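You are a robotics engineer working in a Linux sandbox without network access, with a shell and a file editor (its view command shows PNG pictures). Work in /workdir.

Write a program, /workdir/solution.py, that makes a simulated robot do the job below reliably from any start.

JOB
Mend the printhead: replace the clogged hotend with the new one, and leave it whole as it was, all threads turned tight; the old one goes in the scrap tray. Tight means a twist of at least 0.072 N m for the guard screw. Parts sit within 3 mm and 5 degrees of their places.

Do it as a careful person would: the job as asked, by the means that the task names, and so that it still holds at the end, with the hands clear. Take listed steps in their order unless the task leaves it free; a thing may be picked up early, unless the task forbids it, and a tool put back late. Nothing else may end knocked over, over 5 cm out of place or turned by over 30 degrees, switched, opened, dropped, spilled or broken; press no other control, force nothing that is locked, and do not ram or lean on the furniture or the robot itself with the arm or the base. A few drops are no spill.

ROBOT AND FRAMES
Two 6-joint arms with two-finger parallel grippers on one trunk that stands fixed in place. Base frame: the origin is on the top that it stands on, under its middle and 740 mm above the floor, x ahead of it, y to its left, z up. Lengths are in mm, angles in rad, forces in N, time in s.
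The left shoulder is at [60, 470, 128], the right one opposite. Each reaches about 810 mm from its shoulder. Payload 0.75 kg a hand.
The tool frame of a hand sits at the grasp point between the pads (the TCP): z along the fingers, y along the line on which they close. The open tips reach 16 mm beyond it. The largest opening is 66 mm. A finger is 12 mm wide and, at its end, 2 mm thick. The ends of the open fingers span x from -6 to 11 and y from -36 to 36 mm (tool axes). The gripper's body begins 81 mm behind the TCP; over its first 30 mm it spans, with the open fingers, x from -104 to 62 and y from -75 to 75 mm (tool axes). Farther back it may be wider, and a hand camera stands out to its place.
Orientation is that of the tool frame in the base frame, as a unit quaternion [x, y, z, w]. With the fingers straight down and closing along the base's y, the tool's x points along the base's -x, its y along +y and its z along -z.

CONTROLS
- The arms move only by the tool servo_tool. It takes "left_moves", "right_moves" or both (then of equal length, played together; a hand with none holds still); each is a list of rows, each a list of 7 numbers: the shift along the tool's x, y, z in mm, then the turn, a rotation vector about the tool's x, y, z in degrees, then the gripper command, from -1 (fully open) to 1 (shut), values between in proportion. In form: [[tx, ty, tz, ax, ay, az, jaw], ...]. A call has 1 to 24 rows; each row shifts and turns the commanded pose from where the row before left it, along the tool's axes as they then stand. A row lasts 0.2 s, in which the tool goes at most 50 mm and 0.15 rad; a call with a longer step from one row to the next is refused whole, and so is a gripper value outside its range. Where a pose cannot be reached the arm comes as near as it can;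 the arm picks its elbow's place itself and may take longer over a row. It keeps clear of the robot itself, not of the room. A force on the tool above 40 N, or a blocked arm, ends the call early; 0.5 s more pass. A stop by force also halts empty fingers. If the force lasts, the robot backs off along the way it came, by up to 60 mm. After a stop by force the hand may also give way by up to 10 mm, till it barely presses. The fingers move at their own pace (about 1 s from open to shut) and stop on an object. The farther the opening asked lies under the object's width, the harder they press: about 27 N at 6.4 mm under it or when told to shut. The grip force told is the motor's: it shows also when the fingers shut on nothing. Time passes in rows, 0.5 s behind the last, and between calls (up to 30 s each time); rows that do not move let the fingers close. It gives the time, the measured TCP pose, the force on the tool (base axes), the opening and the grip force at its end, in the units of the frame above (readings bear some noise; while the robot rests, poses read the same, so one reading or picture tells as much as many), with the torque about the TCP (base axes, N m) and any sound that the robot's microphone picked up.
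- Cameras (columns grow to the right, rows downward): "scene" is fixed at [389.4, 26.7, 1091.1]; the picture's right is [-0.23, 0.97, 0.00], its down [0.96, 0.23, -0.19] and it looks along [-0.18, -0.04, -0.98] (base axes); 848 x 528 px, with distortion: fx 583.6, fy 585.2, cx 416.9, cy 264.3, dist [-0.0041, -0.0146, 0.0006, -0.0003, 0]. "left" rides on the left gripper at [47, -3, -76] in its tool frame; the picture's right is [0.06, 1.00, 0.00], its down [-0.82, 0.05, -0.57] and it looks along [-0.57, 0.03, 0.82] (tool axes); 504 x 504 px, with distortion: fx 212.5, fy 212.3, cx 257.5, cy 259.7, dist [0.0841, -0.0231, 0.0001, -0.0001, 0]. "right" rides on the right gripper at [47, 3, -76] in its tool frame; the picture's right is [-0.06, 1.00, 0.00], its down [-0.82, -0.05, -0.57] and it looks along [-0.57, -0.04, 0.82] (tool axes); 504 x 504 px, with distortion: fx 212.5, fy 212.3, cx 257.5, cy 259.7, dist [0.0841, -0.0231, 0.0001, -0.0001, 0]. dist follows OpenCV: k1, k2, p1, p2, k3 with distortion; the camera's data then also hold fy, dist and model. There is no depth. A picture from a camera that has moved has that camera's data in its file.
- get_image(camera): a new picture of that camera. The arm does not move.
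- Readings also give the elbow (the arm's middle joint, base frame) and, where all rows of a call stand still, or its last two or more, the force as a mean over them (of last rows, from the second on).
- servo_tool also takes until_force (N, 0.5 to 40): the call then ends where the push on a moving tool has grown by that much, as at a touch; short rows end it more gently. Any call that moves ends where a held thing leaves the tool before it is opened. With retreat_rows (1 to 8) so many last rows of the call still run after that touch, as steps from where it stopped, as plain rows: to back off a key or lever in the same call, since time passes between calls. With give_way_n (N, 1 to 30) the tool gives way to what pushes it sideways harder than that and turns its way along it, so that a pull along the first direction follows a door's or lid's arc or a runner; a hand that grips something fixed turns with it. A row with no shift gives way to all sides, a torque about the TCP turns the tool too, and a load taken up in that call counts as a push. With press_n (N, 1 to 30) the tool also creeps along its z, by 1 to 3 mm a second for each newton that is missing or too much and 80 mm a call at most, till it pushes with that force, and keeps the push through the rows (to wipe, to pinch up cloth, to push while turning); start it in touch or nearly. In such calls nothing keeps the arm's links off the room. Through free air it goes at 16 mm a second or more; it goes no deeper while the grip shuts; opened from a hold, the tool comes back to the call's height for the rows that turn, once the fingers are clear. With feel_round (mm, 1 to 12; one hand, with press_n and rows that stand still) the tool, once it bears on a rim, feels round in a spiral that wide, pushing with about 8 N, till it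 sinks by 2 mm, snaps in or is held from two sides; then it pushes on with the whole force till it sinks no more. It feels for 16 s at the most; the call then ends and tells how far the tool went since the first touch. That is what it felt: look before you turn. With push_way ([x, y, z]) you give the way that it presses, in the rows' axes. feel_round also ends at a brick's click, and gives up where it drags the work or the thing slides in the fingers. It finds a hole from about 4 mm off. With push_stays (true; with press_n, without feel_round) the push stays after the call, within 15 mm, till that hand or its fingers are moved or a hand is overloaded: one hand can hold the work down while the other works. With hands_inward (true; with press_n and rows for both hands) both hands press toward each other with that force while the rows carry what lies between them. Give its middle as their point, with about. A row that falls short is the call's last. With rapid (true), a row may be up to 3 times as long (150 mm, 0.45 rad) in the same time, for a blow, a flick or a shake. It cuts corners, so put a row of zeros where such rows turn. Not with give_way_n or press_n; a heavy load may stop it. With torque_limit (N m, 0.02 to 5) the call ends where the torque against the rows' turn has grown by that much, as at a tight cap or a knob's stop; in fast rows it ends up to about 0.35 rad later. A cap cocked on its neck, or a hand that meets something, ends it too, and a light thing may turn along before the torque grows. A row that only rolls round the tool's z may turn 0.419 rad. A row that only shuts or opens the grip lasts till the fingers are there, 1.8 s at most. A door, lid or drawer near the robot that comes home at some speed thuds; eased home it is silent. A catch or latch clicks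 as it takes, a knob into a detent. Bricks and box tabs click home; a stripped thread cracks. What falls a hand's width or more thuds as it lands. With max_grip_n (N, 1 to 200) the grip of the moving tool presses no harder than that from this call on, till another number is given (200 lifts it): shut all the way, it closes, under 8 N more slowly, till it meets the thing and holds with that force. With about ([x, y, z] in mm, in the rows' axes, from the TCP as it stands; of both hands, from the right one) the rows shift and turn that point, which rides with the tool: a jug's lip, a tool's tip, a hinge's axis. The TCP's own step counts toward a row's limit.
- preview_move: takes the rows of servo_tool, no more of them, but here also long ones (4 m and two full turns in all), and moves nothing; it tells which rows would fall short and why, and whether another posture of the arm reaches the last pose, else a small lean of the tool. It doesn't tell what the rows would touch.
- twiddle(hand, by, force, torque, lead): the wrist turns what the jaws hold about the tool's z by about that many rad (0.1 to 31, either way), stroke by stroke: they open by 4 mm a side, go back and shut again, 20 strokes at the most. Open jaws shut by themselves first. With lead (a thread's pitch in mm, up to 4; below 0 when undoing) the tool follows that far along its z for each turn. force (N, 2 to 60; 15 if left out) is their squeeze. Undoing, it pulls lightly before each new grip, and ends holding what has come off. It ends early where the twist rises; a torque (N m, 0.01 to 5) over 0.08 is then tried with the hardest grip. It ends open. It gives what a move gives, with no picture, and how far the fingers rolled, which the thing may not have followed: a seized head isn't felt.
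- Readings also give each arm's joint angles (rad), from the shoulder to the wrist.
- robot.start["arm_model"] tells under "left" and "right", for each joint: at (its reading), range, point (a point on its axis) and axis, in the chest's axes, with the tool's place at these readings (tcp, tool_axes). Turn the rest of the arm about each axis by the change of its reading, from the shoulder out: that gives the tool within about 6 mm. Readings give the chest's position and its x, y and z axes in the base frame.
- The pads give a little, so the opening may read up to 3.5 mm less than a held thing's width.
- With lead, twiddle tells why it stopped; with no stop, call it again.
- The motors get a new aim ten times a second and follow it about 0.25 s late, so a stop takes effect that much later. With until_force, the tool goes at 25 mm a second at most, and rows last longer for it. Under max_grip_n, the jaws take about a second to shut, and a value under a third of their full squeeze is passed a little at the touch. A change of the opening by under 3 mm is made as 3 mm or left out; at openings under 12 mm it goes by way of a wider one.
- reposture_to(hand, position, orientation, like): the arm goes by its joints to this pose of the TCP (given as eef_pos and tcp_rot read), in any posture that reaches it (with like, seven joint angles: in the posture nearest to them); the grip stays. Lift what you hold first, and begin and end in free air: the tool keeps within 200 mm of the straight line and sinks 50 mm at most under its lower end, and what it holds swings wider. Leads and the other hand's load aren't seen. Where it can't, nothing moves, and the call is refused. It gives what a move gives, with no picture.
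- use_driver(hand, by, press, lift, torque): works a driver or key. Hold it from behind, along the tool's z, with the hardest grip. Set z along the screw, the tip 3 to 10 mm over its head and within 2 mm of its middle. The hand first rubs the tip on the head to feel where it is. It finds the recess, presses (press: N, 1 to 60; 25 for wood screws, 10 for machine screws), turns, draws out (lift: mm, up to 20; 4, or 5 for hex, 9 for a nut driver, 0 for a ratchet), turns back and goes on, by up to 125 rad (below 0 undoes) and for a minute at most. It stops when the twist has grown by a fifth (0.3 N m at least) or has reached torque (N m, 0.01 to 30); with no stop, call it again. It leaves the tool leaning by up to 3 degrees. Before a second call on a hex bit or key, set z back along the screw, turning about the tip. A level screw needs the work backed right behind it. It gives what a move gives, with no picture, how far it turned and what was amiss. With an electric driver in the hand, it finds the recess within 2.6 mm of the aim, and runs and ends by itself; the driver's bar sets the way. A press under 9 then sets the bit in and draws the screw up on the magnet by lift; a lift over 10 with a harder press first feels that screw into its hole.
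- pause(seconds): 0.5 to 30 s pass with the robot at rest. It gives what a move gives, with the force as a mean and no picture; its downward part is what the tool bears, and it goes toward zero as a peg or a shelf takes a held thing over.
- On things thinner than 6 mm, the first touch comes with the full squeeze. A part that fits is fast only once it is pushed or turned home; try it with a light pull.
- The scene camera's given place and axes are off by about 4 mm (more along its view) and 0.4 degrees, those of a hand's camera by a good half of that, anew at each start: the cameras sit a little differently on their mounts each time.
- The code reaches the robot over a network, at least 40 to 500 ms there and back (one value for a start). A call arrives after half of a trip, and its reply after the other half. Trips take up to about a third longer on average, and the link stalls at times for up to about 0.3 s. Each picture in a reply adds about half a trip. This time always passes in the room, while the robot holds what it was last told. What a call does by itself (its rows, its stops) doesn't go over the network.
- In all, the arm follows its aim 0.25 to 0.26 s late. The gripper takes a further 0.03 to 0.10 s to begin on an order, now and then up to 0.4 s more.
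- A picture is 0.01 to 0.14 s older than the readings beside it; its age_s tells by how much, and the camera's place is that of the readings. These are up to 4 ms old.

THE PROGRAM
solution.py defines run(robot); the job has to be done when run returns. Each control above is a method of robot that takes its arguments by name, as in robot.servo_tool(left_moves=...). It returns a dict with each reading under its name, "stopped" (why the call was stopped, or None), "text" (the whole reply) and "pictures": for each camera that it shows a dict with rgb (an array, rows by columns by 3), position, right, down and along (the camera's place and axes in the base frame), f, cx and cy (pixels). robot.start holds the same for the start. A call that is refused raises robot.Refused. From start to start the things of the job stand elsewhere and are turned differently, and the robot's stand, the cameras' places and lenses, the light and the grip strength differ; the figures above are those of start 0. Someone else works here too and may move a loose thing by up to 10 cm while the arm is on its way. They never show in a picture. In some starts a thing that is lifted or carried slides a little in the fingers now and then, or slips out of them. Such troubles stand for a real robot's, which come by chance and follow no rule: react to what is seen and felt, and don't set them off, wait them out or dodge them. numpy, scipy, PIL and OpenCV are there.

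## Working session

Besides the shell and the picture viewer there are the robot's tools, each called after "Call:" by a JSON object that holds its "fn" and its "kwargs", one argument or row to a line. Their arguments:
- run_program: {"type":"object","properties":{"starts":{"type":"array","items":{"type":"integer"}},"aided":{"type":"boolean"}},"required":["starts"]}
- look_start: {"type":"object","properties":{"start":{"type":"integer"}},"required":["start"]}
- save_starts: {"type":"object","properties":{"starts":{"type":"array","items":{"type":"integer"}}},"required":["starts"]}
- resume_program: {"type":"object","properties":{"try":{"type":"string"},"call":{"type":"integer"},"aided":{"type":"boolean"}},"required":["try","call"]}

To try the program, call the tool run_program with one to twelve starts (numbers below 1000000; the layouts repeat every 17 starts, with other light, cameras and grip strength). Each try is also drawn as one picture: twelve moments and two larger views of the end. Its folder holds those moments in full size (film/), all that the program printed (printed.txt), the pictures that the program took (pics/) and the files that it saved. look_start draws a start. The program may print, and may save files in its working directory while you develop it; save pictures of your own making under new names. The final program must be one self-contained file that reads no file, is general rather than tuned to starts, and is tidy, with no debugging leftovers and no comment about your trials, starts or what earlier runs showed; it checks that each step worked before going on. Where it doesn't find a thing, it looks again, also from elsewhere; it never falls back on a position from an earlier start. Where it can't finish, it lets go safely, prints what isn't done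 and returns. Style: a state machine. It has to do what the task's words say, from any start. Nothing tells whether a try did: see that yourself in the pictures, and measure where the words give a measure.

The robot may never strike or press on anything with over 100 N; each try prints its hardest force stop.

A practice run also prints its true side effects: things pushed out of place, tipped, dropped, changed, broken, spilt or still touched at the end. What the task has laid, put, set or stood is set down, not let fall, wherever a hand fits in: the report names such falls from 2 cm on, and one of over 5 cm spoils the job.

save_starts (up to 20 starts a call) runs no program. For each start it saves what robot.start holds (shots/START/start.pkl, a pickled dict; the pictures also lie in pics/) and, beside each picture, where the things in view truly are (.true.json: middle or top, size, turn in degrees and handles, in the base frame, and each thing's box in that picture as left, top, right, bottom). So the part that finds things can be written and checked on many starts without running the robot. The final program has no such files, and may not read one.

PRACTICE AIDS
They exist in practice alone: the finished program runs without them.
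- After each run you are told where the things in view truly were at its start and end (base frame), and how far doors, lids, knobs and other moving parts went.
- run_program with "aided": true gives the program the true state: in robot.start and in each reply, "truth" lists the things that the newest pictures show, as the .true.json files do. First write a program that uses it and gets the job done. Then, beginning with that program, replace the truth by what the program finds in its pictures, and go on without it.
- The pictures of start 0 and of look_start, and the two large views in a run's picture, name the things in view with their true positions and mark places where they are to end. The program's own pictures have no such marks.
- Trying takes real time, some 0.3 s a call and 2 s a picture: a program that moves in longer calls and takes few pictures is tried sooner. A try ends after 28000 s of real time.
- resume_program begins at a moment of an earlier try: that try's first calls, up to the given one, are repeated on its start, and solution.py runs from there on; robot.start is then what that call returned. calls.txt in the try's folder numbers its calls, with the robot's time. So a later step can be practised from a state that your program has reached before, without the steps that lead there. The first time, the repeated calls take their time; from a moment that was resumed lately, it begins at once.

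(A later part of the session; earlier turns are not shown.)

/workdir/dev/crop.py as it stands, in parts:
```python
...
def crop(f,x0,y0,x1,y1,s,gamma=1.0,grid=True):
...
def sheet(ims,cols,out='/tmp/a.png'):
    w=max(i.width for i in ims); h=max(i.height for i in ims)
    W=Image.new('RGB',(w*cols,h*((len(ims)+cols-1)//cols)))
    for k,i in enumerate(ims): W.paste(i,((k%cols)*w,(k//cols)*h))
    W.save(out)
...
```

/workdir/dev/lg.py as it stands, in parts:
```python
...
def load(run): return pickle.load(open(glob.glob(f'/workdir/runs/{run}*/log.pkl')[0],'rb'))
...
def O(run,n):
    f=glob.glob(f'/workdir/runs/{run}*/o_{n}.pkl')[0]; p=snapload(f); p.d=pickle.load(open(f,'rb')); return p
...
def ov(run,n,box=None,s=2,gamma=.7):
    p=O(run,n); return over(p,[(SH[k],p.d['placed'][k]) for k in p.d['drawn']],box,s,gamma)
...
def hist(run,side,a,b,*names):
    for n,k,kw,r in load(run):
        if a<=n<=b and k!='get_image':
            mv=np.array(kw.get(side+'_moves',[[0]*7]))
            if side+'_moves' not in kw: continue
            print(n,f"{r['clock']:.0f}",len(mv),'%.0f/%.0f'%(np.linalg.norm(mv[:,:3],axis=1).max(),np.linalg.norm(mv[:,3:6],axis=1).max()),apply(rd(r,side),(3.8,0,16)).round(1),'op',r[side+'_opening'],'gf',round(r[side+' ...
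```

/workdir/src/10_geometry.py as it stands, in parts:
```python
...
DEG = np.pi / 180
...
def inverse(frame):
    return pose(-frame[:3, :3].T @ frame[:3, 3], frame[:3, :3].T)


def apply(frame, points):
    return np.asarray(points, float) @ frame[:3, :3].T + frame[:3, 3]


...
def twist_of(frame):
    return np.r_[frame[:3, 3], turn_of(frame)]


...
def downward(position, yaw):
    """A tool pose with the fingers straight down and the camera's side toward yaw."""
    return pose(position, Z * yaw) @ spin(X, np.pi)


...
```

```bash
cd /workdir && sed -n 296,312p src/60_job.py; cat dev/lg.py; cat dev/tr.sh dev/st.sh dev/ed.py; cat dev/e38.py
```

```text
            raise Trouble(f"the {part.name} does not stay in one place")
        arm.move(shift(0, 0, 17) @ part.pose @ grasp, 14)
        if not seated:
            part.loosen((1.5, 1.5, 1, 0.006, 0.006, 0.03))
        if bench.observe(arm, part)[part] < 0.45 and not seated:
            raise Trouble(f"the {part.name} is gone from under the hand")
        arm.settle(shift(0, 0, 0 if seated else 4) @ part.pose @ grasp, 0.6 if seated else 1.2, 5, (0, 0, TIP))
        if not seated:
            arm.nudge(-2 * Z, -4 * Z)
        if abs(arm.grip(0) - part.width) > 2.5:
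            if arm.opening < 3:
                part.put(level(part.pose, part.rest), doubt=SPOTTED)
            arm.grip(opening)
            raise Trouble(f"the fingers did not shut on the {part.name} as they should")
        part.put(part.pose, arm, IN_HAND)

    def pick_up(self, arm, part, grasps=None):
import pickle,sys,glob
sys.path.insert(0,'/workdir/dev')
from sn import *
def load(run): return pickle.load(open(glob.glob(f'/workdir/runs/{run}*/log.pkl')[0],'rb'))
def rd(r,s): return pose(r[s+'_eef_pos'],Rotation.from_quat(r[s+'_tcp_rot']).as_matrix())
def show(run,a,b,side,point=(0,0,0),names=()):
    for n,k,kw,r in load(run):
        if a<=n<=b and k!='get_image' and side+'_eef_pos' in r:
            mv=kw.get(side+'_moves'); q=np.delete(r[side+'_joint angles'],2)
            t=[(x.get('pivot') or x.get('centre')) for x in r.get('truth',[]) if any(m in x['name'] for m in names)]
            print(n,f"{r['clock']:.1f}",len(mv) if mv else '-',apply(rd(r,side),point).round(1),(q*1000).round().astype(int),np.round(r[side+'_contact_force']),r[side+'_opening'],r.get('heard') or '',*t)
def O(run,n):
    f=glob.glob(f'/workdir/runs/{run}*/o_{n}.pkl')[0]; p=snapload(f); p.d=pickle.load(open(f,'rb')); return p
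SH={'printhead':NEST,'carriage':CARRIAGE,'fan guard':GUARD,'fan duct':DUCT,'neck clamp':CLAMP,'clogged hotend':OLD_HOTEND,'new hotend':NEW_HOTEND,'small fan':FAN,'left guard screw':SCREW,'right guard screw':SCREW,'electric driver':DRIVER,'tool block':BLOCK,'scrap tray':TRAY,'leaflet':LEAFLET}
def ov(run,n,box=None,s=2,gamma=.7):
    p=O(run,n); return over(p,[(SH[k],p.d['placed'][k]) for k in p.d['drawn']],box,s,gamma)
def CK(run,n): return pickle.load(open(glob.glob(f'/workdir/runs/{run}*/ck_{n}.pkl')[0],'rb'))
class _R:
    start=pickle.load(open('/workdir/shots/2/start.pkl','rb'))
def cmds(run,ckn,a,b,side,point=(0,0,0),ckrun=None):
    d=CK(ckrun or run,ckn); arm=Arm(_R,side); arm.__dict__.update(d['arms'][side=='right']); c=arm.command; ql=arm.joints(arm.read)
    for n,k,kw,r in load(run):
        if n<=ckn: continue
        mv=kw.get(side+'_moves')
        if mv:
            for m in mv: c=c@pose(m[:3],np.array(m[3:6])*DEG)
            R=rd(r,side)
            if a<=n<=b:
                q=np.delete(r[side+'_joint angles'],2); qc=arm.joints(c)
                print(n,len(mv),'tip',apply(R,point).round(1),'q',(q*1000).round().astype(int),'c-q',((qc-q)*1000).round().astype(int),'dq',((q-ql)*1000).round().astype(int),np.round(r[side+'_contact_force']))
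            ql=np.delete(r[side+'_joint angles'],2)
            if r.get('stopped'): c=R
def hist(run,side,a,b,*names):
    for n,k,kw,r in load(run):
        if a<=n<=b and k!='get_image':
            mv=np.array(kw.get(side+'_moves',[[0]*7]))
            if side+'_moves' not in kw: continue
            print(n,f"{r['clock']:.0f}",len(mv),'%.0f/%.0f'%(np.linalg.norm(mv[:,:3],axis=1).max(),np.linalg.norm(mv[:,3:6],axis=1).max()),apply(rd(r,side),(3.8,0,16)).round(1),'op',r[side+'_opening'],'gf',round(r[side+'_gripper_force']),np.round(r[side+'_contact_force']).astype(int),r.get('heard') or '',(r['stopped'] or '')[:18],*[(*map(int,t['centre']),int(t['yaw']),t['tilt']) for t in r.get('truth',[]) if any(m in t['name'] for m in names)])
#!/bin/bash
# compact trace: tr.sh NNN[_startK] [from-pattern] [to-pattern]
sed -E 's/array//g; s/ +/ /g; s/\[ /[/g; s/ \]/]/g; s/:0\.([0-9][0-9])/\1/g; s/:1\.00/99/g; s/\.0([],])/\1/g; s/\. / /g; s/\.\]/]/g; s/np.float64//g; s/ screw0*\b//; s/\(.H., \(([^)]*)\)\)/H\1/g' /workdir/runs/$1*/trace.txt | sed -n "/${2:-.}/,${3:+/}${3:-\$}${3:+/}p"
#!/bin/bash
# step summary
dev/tr.sh "$@" | grep -E '^===|->|##|!!' | cut -c1-170
import glob
def sub(f,a,b,n=1):
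    f=glob.glob(f'/workdir/src/{f}*.py')[0] if f.isdigit() else f
    s=open(f).read(); assert a in s,(f,a); assert n==0 or s.count(a)==n,(f,a,s.count(a)); open(f,'w').write(s.replace(a,b))
def between(f,a,b,new):
    f=glob.glob(f'/workdir/src/{f}*.py')[0] if f.isdigit() else f
    s=open(f).read(); i=s.index(a); j=s.index(b,i+1) if b else len(s); open(f,'w').write(s[:i]+new+s[j:])
def body(j):
    arm = j.near
    arm.move(shift(0, 0, 45) @ arm.pose, 12)
    for k in range(3):
        if not j.carriage_lifted(arm): break
        j.seat_carriage()
    j.duct_off(); j.clamp_off(); j.old_out()
```

```bash
cd /workdir; dev/tr.sh 063_start7 "=== new_in" | cut -c1-220 | head -70
```

```text
=== new_in call 345 t=499
[345] t=499 > install new hotend 
[345] t=499 > remove new hotend 
[345] t=499 > pick_up left new hotend 
[345] t=499 > take left new hotend 
[347] obs l - hoten78 est[196.1 -49.6 11] true[188 -53 11] y61.5/61.0 t0.3/0 H[15.9, -133.6, 16.1]
[349] obs l - hoten83 est[196.1 -49.2 11.5] true[188 -53 11] y61.8/61.0 t0.4/0 H[15.9, -133.1, 16.6]
[357] !! None stopped in row 3 (left hand): the held thing left the tool; the commanded pose is now the measured one
[357] ## Trouble: stopped in row 3 (left hand): the held thing left the tool; the commanded pose is now the measured one
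=== recover call 357 t=517
[359] t=518 > back_off left
[360] t=520 > back_off right
[361] t=521 > look_round 
[366] spot tool block (([334., -300]), 12) est[325.5 -258 36] true[314 -262 35] y-78.3/-79.0 t0.2/0
[366] spot electric driver (([334., -298]), 2) est[333.6 -298.2 6.9] true[323 -304 6] y-88.2/None t0.1/[0.01, 0, 1]
[366] spot scrap tray (([140., -238]), -114) est[139.8 -238 11.4] true[130 -240 13] y155.8/-115.0 t0.3/0
[366] spot fan guard (([161., 211]), 1) est[135.2 210.2 3.4] true[130 206 3] y-88.7/-90.0 t0.1/0
[366] spot fan duct (([89., 72]), 4) est[63.1 70.6 19] true[60 76 28] y-85.9/-85.0 t0.0/171
[366] spot neck clamp (([232., 209]), 1) est[225 208.7 5.3] true[219 204 5] y-88.9/-90.0 t0.2/0
[366] spot new hotend (([159., -38]), 162) est[189.9 -48.2 11] true[184 -52 11] y72.0/66.0 t0.0/3
[366] spot clogged hotend (([166., -213]), 36) est[140.4 -232.3 14.9] true[132 -236 15] y-53.6/-54.0 t0.1/0
=== new_in call 366 t=526
[366] t=526 > install new hotend 
[366] t=526 > remove new hotend 
[366] t=526 > pick_up left new hotend 
[366] t=526 > take left new hotend 
[368] obs l [0.4 -1 0.2 0.1 0.1 -0.1] print74 carri25 hoten80 est[193.3 -47.9 11.4] true[184 -52 11] y67.3/66.0 t0.5/3 H[14 , -130 , 16.4]
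[370] obs l - hoten66 est[193 -47.8 11.4] true[184 -52 11] y66.5/66.0 t0.6/3 H[13.7, -130.2, 16.5]
[376] obs l - hoten78 est[192.6 -42.8 35.5] true[183 -48 35] y65.8/66.0 t3.9/1 H[12.9, -125.7, 41.1]
[379] obs l [-0.1 -0.5 0.4 0 0 0.1] print88 carri43 hoten69 est[164.4 72.1 84] true[158 69 85] y-87.6/-89.0 t1.6/7 H[-50.6, -2.5, 89.3]
[379] obs l [-0 -0.1 0 -0 0 0] print88 carri40 hoten55 est[164.8 72.9 84] true[158 69 85] y-84.2/-89.0 t2.9/7 H[-50.3, -2.7, 88.8]
[381] obs l [-0.3 0.2 -0.2 0 -0.1 -0.2] print87 carri99 hoten89 est[164.3 72.8 42.3] true[158 69 41] y-89.5/-91.0 t4.9/7 H[-51.2, -1.3, 45.7]
[385] t=559 > lower new hotend
[387] obs l [0.2 0.1 0.4 0.1 -0.1 0] print88 carri87 hoten89 est[163 73.7 28.9] true[156 70 29] y-89.5/-91.0 t0.8/3 H[-52.2, -0.3, 33.9]
 -> lower 6.146281330619814
[389] obs l [-0.2 0.1 0.1 -0 -0 0] print85 carri99 hoten89 est[162.6 73.5 36.9] true[156 70 37] y-89.3/-91.0 t0.2/3 H[-52.4, -0.5, 42.1]
[392] t=565 > lower new hotend
[394] obs l [0.2 0 -0.1 -0 0.1 0] print98 carri87 hoten82 est[163 73.4 29.8] true[156 70 29] y-89.4/-91.0 t0.5/3 H[-52 , -0.7, 35]
 -> lower 6.86852391833385
[396] obs l [-0.1 0.1 0.2 0 -0.1 0] print93 carri95 hoten89 est[163.9 73.4 36] true[157 70 36] y-89.2/-91.0 t0.7/3 H[-51.1, -0.7, 41.1]
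[399] t=572 > lower new hotend
[401] obs l [0.1 -0.2 0.1 -0 0 0] print97 carri95 hoten87 est[163.9 73.1 31.1] true[157 69 31] y-89.4/-91.0 t0.2/3 H[-51 , -0.9, 36.4]
 -> lower 8.243921296062638
[403] obs l [-0.2 -0.1 -0.2 -0 -0 0] print99 carri99 hoten87 est[163.6 73.8 36.6] true[157 70 36] y-89.4/-91.0 t0.5/3 H[-51.2, -0.2, 41.8]
[407] t=581 > lower new hotend
[409] obs l [0.3 0.2 -0.1 0.1 -0 0] print86 carri88 hoten89 est[162.8 74 28.7] true[156 70 29] y-89.5/-91.0 t0.6/4 H[-52.1, 0.1, 33.9]
 -> lower 6.094780514055174
[411] obs l [-0 -0.1 0.2 -0 0 0] print86 carri99 hoten95 est[162.6 74.7 34.7] true[156 71 35] y-89.4/-91.0 t0.3/4 H[-52.1, 0.8, 40.2]
[414] t=587 > lower new hotend
[416] obs l [-0.3 0.1 -0.3 -0.1 0 -0.1] print83 carri88 hoten85 est[163.2 74.6 28.7] true[156 71 28] y-89.4/-91.0 t0.8/4 H[-51.6, 0.8, 33.9]
 -> lower 5.909660554875998
[418] obs l [0.3 0.2 0.9 -0 -0 0] print86 carri95 hoten91 est[163.2 74.9 34.9] true[157 71 35] y-89.3/-91.0 t0.6/4 H[-51.4, 1 , 40.2]
[420] t=593 > lower new hotend
[422] obs l [-0.2 -0.2 -0.9 0.1 0 -0] print87 carri91 hoten93 est[162.9 72.3 30.5] true[156 69 30] y-89.3/-91.0 t0.4/4 H[-51.8, -1.5, 35.9]
 -> lower 7.821970144257477
[424] obs l [0.4 -0.5 -0.1 0 -0.1 0] print98 carri99 hoten91 est[164.3 73.5 36.5] true[158 70 36] y-89.3/-91.0 t0.6/3 H[-50.3, -0.3, 41.8]
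[426] t=598 > lower new hotend
[428] obs l [-0.5 0.6 -0.1 -0 -0 -0] print98 carri95 hoten95 est[164.9 73.8 30.9] true[158 70 31] y-89.3/-91.0 t0.4/4 H[-49.8, 0 , 36.2]
 -> lower 8.170532497346422
[430] obs l [-0.1 -0.1 0.5 -0.1 0 -0] print98 carri99 hoten91 est[164.3 74.5 35.1] true[157 71 35] y-89.1/-91.0 t0.5/4 H[-50.3, 0.7, 40.4]
[433] t=605 > lower new hotend
[435] obs l [0.3 -0.1 -0.4 0.1 -0 0] print90 carri85 hoten93 est[161.8 73.8 28.8] true[155 70 29] y-89.6/-91.0 t1.0/4 H[-52.9, 0.2, 34]
 -> lower 6.340640077275516
[436] ## Trouble: the new hotend does not find its seat
=== recover call 436 t=607
[438] t=609 > back_off left
[439] t=610 > back_off right
[440] t=611 > look_round 
[444] spot tool block (([334., -300]), 12) est[325.5 -258 36] true[314 -262 35] y-78.3/-79.0 t0.2/0
[444] spot electric driver (([334., -298]), 2) est[333.6 -298.2 6.9] true[323 -304 6] y-88.2/None t0.1/[0.01, 0, 1]
```

```bash
cd /workdir && cat > /tmp/h.py <<'E'
import sys; sys.path.insert(0,'/workdir/dev')
from lg import *
hist('063_start7','left',366,440,'new hotend','carriage')
E
python3 /tmp/h.py | cut -c1-170 | head -60
```

```text
367 535 19 25/7 [175.1 -47.5  45.7] op 38.0 gf 0 [-3 14  0]   (184, -52, 11, 66, 3) (188, 70, 30, -90, 0)
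369 536 2 11/2 [180.9 -49.5  29.7] op 38.0 gf 0 [ 1 -9  1]   (184, -52, 11, 66, 3) (188, 70, 30, -90, 0)
371 538 4 17/2 [180.2 -45.8   9.2] op 38.0 gf 0 [ 0 -2  3]   (184, -52, 11, 66, 3) (188, 70, 30, -90, 0)
372 539 4 27/2 [181.  -46.2  13.1] op 38.0 gf 0 [-1  0  3]   (184, -52, 11, 66, 3) (188, 70, 30, -90, 0)
373 540 2 2/0 [181.1 -46.4   9.4] op 38.0 gf 0 [ 0 -2  4]   (184, -52, 11, 66, 3) (188, 70, 30, -90, 0)
374 542 2 0/0 [180.5 -44.9   6.4] op 20.9 gf 31 [-2  8  2]   (184, -51, 11, 66, 0) (188, 70, 30, -90, 0)
375 543 3 18/1 [178.5 -41.2  30.9] op 20.9 gf 31 [ 0 -2 -5]   (183, -48, 35, 66, 1) (188, 70, 30, -90, 0)
377 548 24 24/7 [165.6  42.   85.1] op 20.9 gf 31 [  2 -12  -1]   (165, 40, 89, -143, 4) (188, 70, 30, -90, 0)
378 551 8 5/7 [160.4  74.3  81.6] op 20.9 gf 32 [  2 -11  -1]   (158, 69, 85, -89, 7) (188, 70, 30, -90, 0)
380 553 5 16/2 [160.2  74.8  37.7] op 20.9 gf 30 [ 1 -1  3]   (158, 69, 41, -91, 7) (188, 70, 30, -90, 0)
382 554 4 9/5 [158.9  74.6  30.1] op 20.9 gf 31 [-1  0  3]   (157, 70, 33, -91, 3) (188, 70, 30, -90, 0)
383 556 4 21/2 [158.3  75.   28. ] op 20.9 gf 31 [ 0 -1  2]   (156, 70, 31, -90, 3) (188, 70, 30, -90, 0)
384 557 4 22/2 [159.1  74.3  27.7] op 20.9 gf 31 [0 0 3]   (157, 70, 31, -90, 3) (188, 70, 30, -90, 0)
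385 559 4 23/2 [158.4  75.4  27.8] op 20.9 gf 31 [-1  2  2]   (156, 71, 31, -91, 3) (188, 70, 30, -90, 0)
386 560 2 3/0 [158.4  74.8  25.1] op 20.9 gf 31 [-2  2  7]   (156, 70, 29, -91, 3) (188, 70, 30, -90, 0)
388 561 2 21/2 [157.9  74.4  33.3] op 20.9 gf 31 [ 0 -1 -5]   (156, 70, 36, -91, 3) (188, 70, 30, -90, 0)
390 563 4 18/2 [158.   74.6  29.1] op 20.9 gf 31 [-1  1  1]   (156, 70, 33, -91, 3) (188, 70, 30, -90, 0)
391 564 4 22/2 [159.2  74.   29.9] op 20.9 gf 31 [-1 -1  3]   (157, 69, 33, -91, 3) (188, 70, 30, -90, 0)
392 565 4 22/2 [159.   74.4  28.5] op 20.9 gf 31 [ 0 -1  3]   (157, 70, 32, -91, 3) (188, 70, 30, -90, 0)
393 566 2 3/0 [158.5  74.4  26.1] op 20.9 gf 31 [-2  3  8]   (156, 70, 29, -91, 3) (188, 70, 30, -90, 0)
395 568 2 20/2 [159.2  74.5  32.4] op 20.9 gf 31 [ 1  0 -6]   (157, 70, 36, -91, 3) (188, 70, 30, -90, 0)
397 569 4 18/2 [159.5  73.7  29.9] op 20.9 gf 31 [-1 -1  2]   (157, 69, 33, -90, 4) (188, 70, 30, -90, 0)
398 571 4 21/2 [158.8  74.8  29.5] op 20.9 gf 31 [0 1 3]   (157, 70, 33, -91, 4) (188, 70, 30, -90, 0)
399 572 4 22/2 [159.1  74.3  29. ] op 20.9 gf 31 [ 0 -1  3]   (157, 70, 32, -91, 3) (188, 70, 30, -90, 0)
400 573 2 3/0 [159.4  74.1  27.5] op 20.9 gf 31 [-1  0 13]   (157, 69, 31, -91, 3) (188, 70, 30, -90, 0)
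402 574 2 21/2 [158.7  74.8  32.9] op 20.9 gf 31 [ 1 -3 -6]   (157, 70, 36, -91, 3) (188, 70, 30, -90, 0)
404 576 4 17/2 [158.1  74.2  29.3] op 20.9 gf 31 [ 0 -1  4]   (156, 70, 33, -91, 3) (188, 70, 30, -90, 0)
405 578 4 21/2 [158.6  75.1  29.2] op 20.9 gf 31 [ 0 -1  4]   (156, 70, 32, -91, 3) (188, 70, 30, -90, 0)
406 579 4 22/2 [157.1  75.   29.4] op 20.9 gf 30 [ 0 -2  4]   (155, 70, 33, -91, 4) (188, 70, 30, -90, 0)
407 581 4 22/2 [157.7  74.7  27.8] op 20.9 gf 31 [0 0 3]   (155, 70, 31, -91, 4) (188, 70, 30, -90, 0)
408 582 2 3/0 [157.9  75.   25.2] op 20.9 gf 31 [ 0 -1 10]   (156, 70, 29, -91, 4) (188, 70, 30, -90, 0)
410 583 2 19/2 [157.8  75.6  31.3] op 20.9 gf 30 [-1 -2 -7]   (156, 71, 34, -91, 4) (188, 70, 30, -90, 0)
412 584 4 18/2 [159.   74.6  30.4] op 20.9 gf 31 [ 0 -1  4]   (157, 70, 34, -91, 4) (188, 70, 30, -90, 0)
413 586 4 21/2 [159.7  74.8  28.8] op 20.9 gf 31 [-1 -1  3]   (157, 70, 32, -91, 3) (188, 70, 30, -90, 0)
414 587 4 22/2 [158.7  75.5  28.1] op 20.9 gf 31 [-1 -2  2]   (157, 71, 31, -91, 4) (188, 70, 30, -90, 0)
415 588 2 3/0 [158.6  75.7  24.7] op 20.9 gf 31 [ 0 -1  9]   (156, 71, 28, -91, 4) (188, 70, 30, -90, 0)
417 590 2 15/1 [158.4  76.1  31.5] op 20.9 gf 32 [ 0 -2 -6]   (156, 71, 35, -91, 4) (188, 70, 30, -90, 0)
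419 591 4 18/2 [159.7  73.4  30.6] op 20.9 gf 31 [-1 -2  2]   (158, 68, 34, -90, 4) (188, 70, 30, -90, 0)
420 593 4 22/2 [159.1  73.4  29.1] op 20.9 gf 31 [-1  1  1]   (157, 69, 32, -91, 4) (188, 70, 30, -90, 0)
421 594 2 3/0 [158.5  73.3  27. ] op 20.9 gf 31 [-1  0 11]   (156, 69, 30, -91, 4) (188, 70, 30, -90, 0)
423 595 2 18/2 [159.6  74.4  32.9] op 20.9 gf 31 [  3 -10  -3]   (158, 70, 36, -91, 3) (188, 70, 30, -90, 0)
425 597 4 18/2 [160.8  74.4  30.3] op 20.9 gf 31 [ 0 -1  3]   (159, 70, 33, -91, 4) (188, 70, 30, -90, 0)
426 598 4 21/2 [160.3  74.8  27.7] op 20.9 gf 31 [-1  0  4]   (158, 70, 31, -91, 4) (188, 70, 30, -90, 0)
427 599 2 3/0 [160.3  74.6  27.2] op 20.9 gf 31 [ 0 -1 12]   (158, 70, 31, -91, 4) (188, 70, 30, -90, 0)
429 600 2 21/2 [159.5  75.5  31.5] op 20.9 gf 31 [ 0  0 -5]   (158, 71, 35, -90, 4) (188, 70, 30, -90, 0)
431 602 4 18/2 [157.8  74.4  30.3] op 20.9 gf 31 [ 0 -1  3]   (156, 70, 34, -91, 4) (188, 70, 30, -90, 0)
432 603 4 21/2 [157.4  74.1  28.3] op 20.9 gf 31 [-1  1  3]   (155, 69, 32, -91, 4) (188, 70, 30, -90, 0)
433 605 4 23/2 [156.9  74.1  28.9] op 20.9 gf 31 [ 0 -1  3]   (155, 69, 32, -91, 4) (188, 70, 30, -90, 0)
434 606 2 3/0 [157.2  74.8  25.2] op 20.9 gf 31 [-1  1  8]   (155, 70, 29, -91, 4) (188, 70, 30, -90, 0)
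436 607 2 19/2 [158.   75.   31.7] op 20.9 gf 31 [-2 -1 -7]   (156, 70, 35, -91, 4) (188, 70, 30, -90, 0)
437 608 1 2/0 [158.2  74.7  31.9] op 20.9 gf 31 [ 0 -2 -4]   (156, 70, 35, -91, 4) (188, 70, 30, -90, 0)
439 610 4 8/0 [158.1  74.9  56.1] op 20.9 gf 31 [ 0 -1 -6]   (156, 70, 59, -91, 4) (188, 70, 30, -90, 0)
```

```bash
cd /workdir && cat > /tmp/h.py <<'E'
import sys; sys.path.insert(0,'/workdir/dev')
from lg import *
for n in (376,379,381,387,394,401,409,416,428,435):
    p=O('063_start7',n); P=p.d['placed']
    rel=inverse(P['carriage'])@P['new hotend']
    print(n,(twist_of(rel)[3:]/DEG).round(1),(apply(rel,(-7,0,23))-(-7,0,23)).round(1),(twist_of(inverse(P['carriage'])@p.d['tool']@inverse(downward((0,0,0),np.pi)))[3:]/DEG).round(1))
print([t for t in p.d['truth'] if 'new hotend' in t['name'] or 'carriage' in t['name']])
sheet([ov('063_start7',416,(150,120,370,340),4),crop(O('063_start7',416).d['rgb'],(150,120,370,340),4)])
E
python3 /tmp/h.py; sed -n 1,60p dev/sn.py; sed -n 1,30p dev/crop.py
```

```text
376 [ -3.3  -4.1 155.1] [ -20.2 -106.7   11.8] [  1.3  -1.  156.1]
379 [-2.8 -0.5  5.1] [ 1.1  1.  61.1] [ 2.2 -2.7  0.6]
381 [-0.1 -4.7 -0.2] [ 0.6 -1.4 21.4] [ 3.  -3.3 -0.8]
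387 [-0.6 -0.3 -0.1] [-0.6 -0.5  6.1] [ 2.6  1.6 -0.9]
394 [-0.5  0.2 -0. ] [-0.5 -0.7  6.9] [ 2.6  2.2 -0.8]
401 [-0.2  0.3  0. ] [ 0.5 -0.9  8.2] [ 2.9  2.3 -0.8]
409 [-0.2 -0.2 -0.1] [-0.5  0.   6.1] [ 3.1  2.  -0.8]
416 [-0.7  0.  -0. ] [-0.1  0.7  5.9] [ 3.   2.  -0.8]
428 [-0.3  0.1  0.1] [1.7 0.1 8.2] [ 2.9  2.2 -0.6]
435 [-0.3 -0.4 -0.2] [-1.3 -0.   6.3] [ 3.2  2.2 -1. ]
[{'name': 'new hotend', 'centre': [155.0, 70.0, 29.0], 'size': [22.0, 64.0, 22.0], 'yaw': -91.0, 'tilt': 4, 'foot_top_z': [16.0, 41.0]}, {'name': 'printhead carriage', 'centre': [188.0, 70.0, 30.0], 'size': [84.0, 132.0, 48.0], 'yaw': -90.0, 'tilt': 0, 'foot_top_z': [6.0, 54.0]}]
import pickle,sys,glob
sys.path.insert(0,'/workdir/dev')
for f in sorted(glob.glob('/workdir/src/*.py')): exec(open(f).read())
from crop import crop,sheet
np.set_printoptions(suppress=True,linewidth=200,precision=2)
def snapload(f):
    d=pickle.load(open(f,'rb')); p=Picture.__new__(Picture); p.rgb=d['rgb'].astype(np.float32); p.log=np.log(cv2.GaussianBlur(p.rgb,(0,0),0.8)+8)
    p.camera=d['cam']; p.focal=d['focal']; p.centre=d['centre']; p.dist=d['dist']; p.clear=d['clear'].astype(np.float32); p.tool=d['tool']; p.read=d['read']; p.truth=d['truth']; return p
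def on_plane(p,px,F,axis,val):
    """pixel -> point in frame F on the plane coordinate[axis]=val"""
    o=apply(inverse(F),p.camera[:3,3]); r=p.rays(px)@F[:3,:3]
    return o+r*((val-o[axis])/r[:,axis:axis+1])
def rectify(p,F,axis,val,a0,a1,b0,b1,s=5,gamma=.7,tick=10):
    """orthophoto of the plane axis=val in frame F; other two axes span a0..a1 (right), b0..b1 (up)"""
    from PIL import Image,ImageDraw
    A=np.arange(a0,a1,1/s)+.5/s; B=np.arange(b1,b0,-1/s)-.5/s; g=np.zeros((len(B),len(A),3)); o=[k for k in range(3) if k!=axis]
    g[...,o[0]]=A[None]; g[...,o[1]]=B[:,None]; g[...,axis]=val
    px=p.pixels(apply(F,g)).astype(np.float32); im=cv2.remap(p.rgb,px[...,0],px[...,1],cv2.INTER_CUBIC)
    im=Image.fromarray((255*(np.clip(im,0,255)/255)**gamma).astype('uint8')); d=ImageDraw.Draw(im)
    for x in range(int(np.ceil(a0/tick))*tick,int(a1),tick):
        d.text(((x-a0)*s-6,0),str(x),fill='cyan')
        for y in range(int(np.ceil(b0/tick))*tick,int(b1),tick): d.rectangle([(x-a0)*s-1,(b1-y)*s-1,(x-a0)*s,(b1-y)*s],fill='cyan')
    for y in range(int(np.ceil(b0/tick))*tick,int(b1),tick): d.text((0,(b1-y)*s-5),str(y),fill='cyan')
    return im
H2=flat(188,70)
def fixcam(p,H=H2,shapes=None,verbose=True):
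    shapes=shapes or [NEST,CARRIAGE]; C=p.camera
    sc=lambda x:[(s,inverse(C@from_twist(x))@H) for s in shapes]
    f=Fit(p,sc,[3,3,3,.015,.015,.015],(8,6,4,3,2,1.5)); p.camera=C@from_twist(f.x)
    if verbose: print(f.x*[1,1,1,57,57,57],f.spread*[1,1,1,57,57,57],f.hits,f.shown)
    return p
def over(p,placed,box=None,s=2,gamma=.7):
    from PIL import Image
    box=box or (0,0,p.rgb.shape[1],p.rgb.shape[0]); x0,y0,x1,y1=box
    im=np.array(crop(p.rgb.astype('uint8'),*box,s,gamma,False))
    pl=[(sh,inverse(p.camera)@T) for sh,T in placed]
    for rows,(sh,T) in zip(visible_edges(p,pl),pl):
        if not len(rows): continue
        spot,nrm,found=find_steps(p,T,rows,2); found=found>.12; px=p.project(apply(T,rows[:,:3]))
        ok=found&(np.abs(((px-spot)*nrm).sum(1))<0.8)
        for q,g in zip(px,ok): cv2.circle(im,tuple(int(v) for v in np.round(((q-(x0,y0))*s+(s-1)/2)*16)),18,(0,255,255) if g else (255,0,255),-1,cv2.LINE_AA,4)
    return Image.fromarray(im)
def L(n): return snapload(glob.glob(f'/workdir/runs/{n[:3]}*/s_{n[3:]}.pkl')[0])
import sys
from PIL import Image, ImageDraw
import numpy as np
def crop(f,x0,y0,x1,y1,s,gamma=1.0,grid=True):
    im=Image.open(f).convert('RGB') if isinstance(f,str) else Image.fromarray(f)
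    im=im.crop((x0,y0,x1,y1)).resize((int((x1-x0)*s),int((y1-y0)*s)),Image.BICUBIC)
    im=Image.fromarray((255*(np.array(im)/255.)**gamma).astype('uint8'))
    if grid:
        d=ImageDraw.Draw(im); st=20 if x1-x0<300 else 50
        for x in range((x0//st+1)*st,x1,st): d.line([((x-x0+.5)*s,0),((x-x0+.5)*s,6)],fill='cyan'); d.text(((x-x0)*s-6,7),str(x),fill='cyan')
        for y in range((y0//st+1)*st,y1,st): d.line([(0,(y-y0+.5)*s),(6,(y-y0+.5)*s)],fill='cyan'); d.text((8,(y-y0)*s-4),str(y),fill='cyan')
    return im
def sheet(ims,cols,out='/tmp/a.png'):
    w=max(i.width for i in ims); h=max(i.height for i in ims)
    W=Image.new('RGB',(w*cols,h*((len(ims)+cols-1)//cols)))
    for k,i in enumerate(ims): W.paste(i,((k%cols)*w,(k//cols)*h))
    W.save(out)
if __name__=='__main__':
    a=sys.argv; crop(a[1],*map(int,a[2:6]),float(a[6]),float(a[7]) if len(a)>7 else 1).save('/tmp/a.png')Traceback (most recent call last):
  File "/tmp/h.py", line 8, in <module>
    sheet([ov('063_start7',416,(150,120,370,340),4),crop(O('063_start7',416).d['rgb'],(150,120,370,340),4)])
                                                    ~~~~^^^^^^^^^^^^^^^^^^^^^^^^^^^^^^^^^^^^^^^^^^^^^^^^^^
TypeError: crop() missing 3 required positional arguments: 'x1', 'y1', and 's'
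```

```bash
cd /workdir && cat > /tmp/h.py <<'E'
import sys; sys.path.insert(0,'/workdir/dev')
from lg import *
box=(170,130,350,310)
sheet([ov('063_start7',416,box,4),crop(O('063_start7',416).d['rgb'],*box,4,.7),crop(O('063_start7',428).d['rgb'],*box,4,.7),crop(O('063_start7',381).d['rgb'],*box,4,.7)],2)
E
python3 /tmp/h.py
```

```text
(no output)
```

View /tmp/a.png

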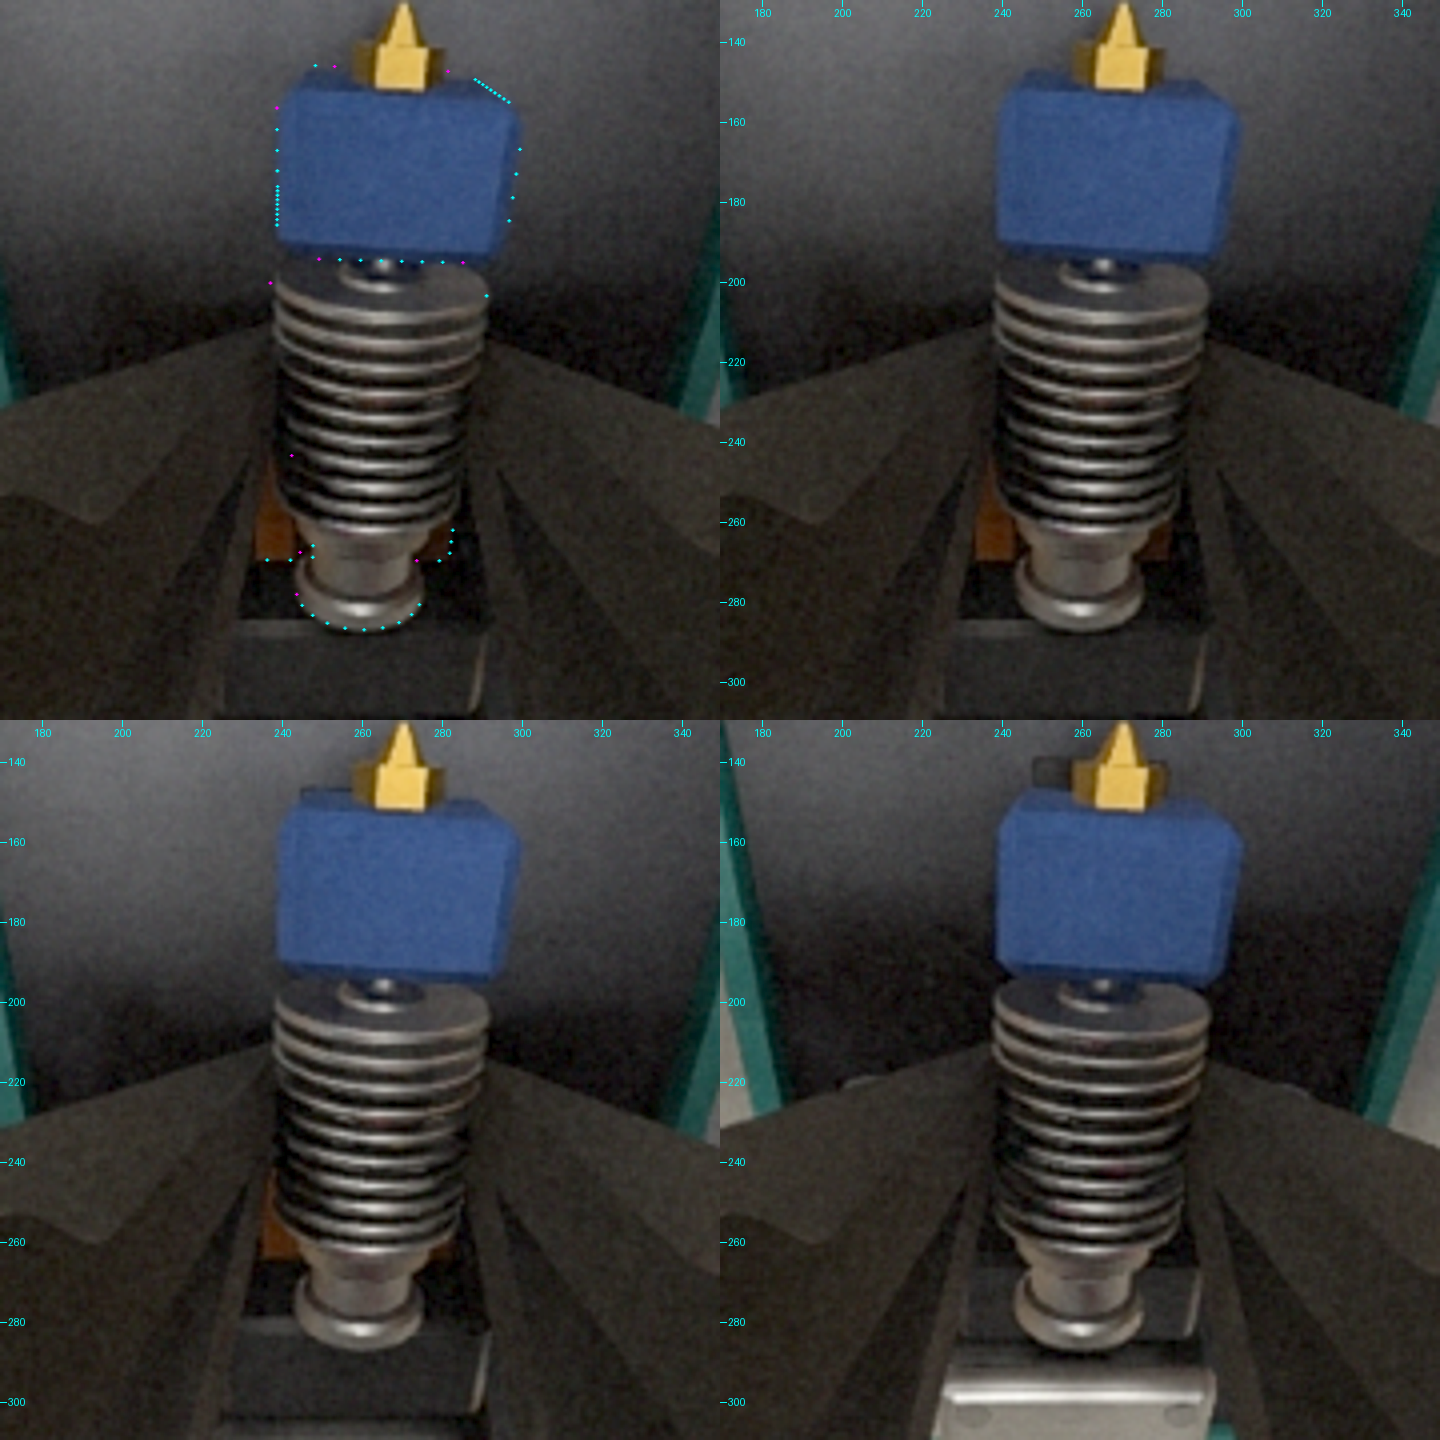

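```bash
cd /workdir && cat > /tmp/h.py <<'E'
import sys,re,os; sys.path.insert(0,'/workdir/dev')
from lg import *
for run in sorted(glob.glob('/workdir/runs/05[2-9]*')+glob.glob('/workdir/runs/06*')):
    if not os.path.exists(run+'/trace.txt'): continue
    L=open(run+'/trace.txt').read().split('\n'); name=os.path.basename(run); log={n:r for n,k,kw,r in load(name)}
    on=False
    for l in L:
        if '> lower new' in l: on=True; print(name, end=' ')
        elif on and ' obs ' in l:
            n=int(l[1:l.index(']')]); p=O(name,n); P=p.d['placed']; rel=inverse(P['carriage'])@P['new hotend']
            t={x['name']:x for x in p.d['truth']}
            h,c=t.get('new hotend'),t.get('printhead carriage')
            print('  ',n,(twist_of(rel)[3:]/DEG).round(1),(apply(rel,(-7,0,23))-(-7,0,23)).round(1),np.round(log[n-1]['left_contact_force']), h and c and (np.array(h['centre'])-c['centre']+(31.5,0,7),h['yaw']-c['yaw'],h['tilt']))
        elif '-> lower' in l: on=False
E
python3 /tmp/h.py | cut -c1-150
```

```text
Traceback (most recent call last):
  File "/tmp/h.py", line 5, in <module>
    L=open(run+'/trace.txt').read().split('\n'); name=os.path.basename(run); log={n:r for n,k,kw,r in load(name)}
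                                                                                                      ~~~~^^^^^^
  File "/workdir/dev/lg.py", line 4, in load
    def load(run): return pickle.load(open(glob.glob(f'/workdir/runs/{run}*/log.pkl')[0],'rb'))
                                           ~~~~~~~~~~~~~~~~~~~~~~~~~~~~~~~~~~~~~~~~~~^^^
IndexError: list index out of range
```

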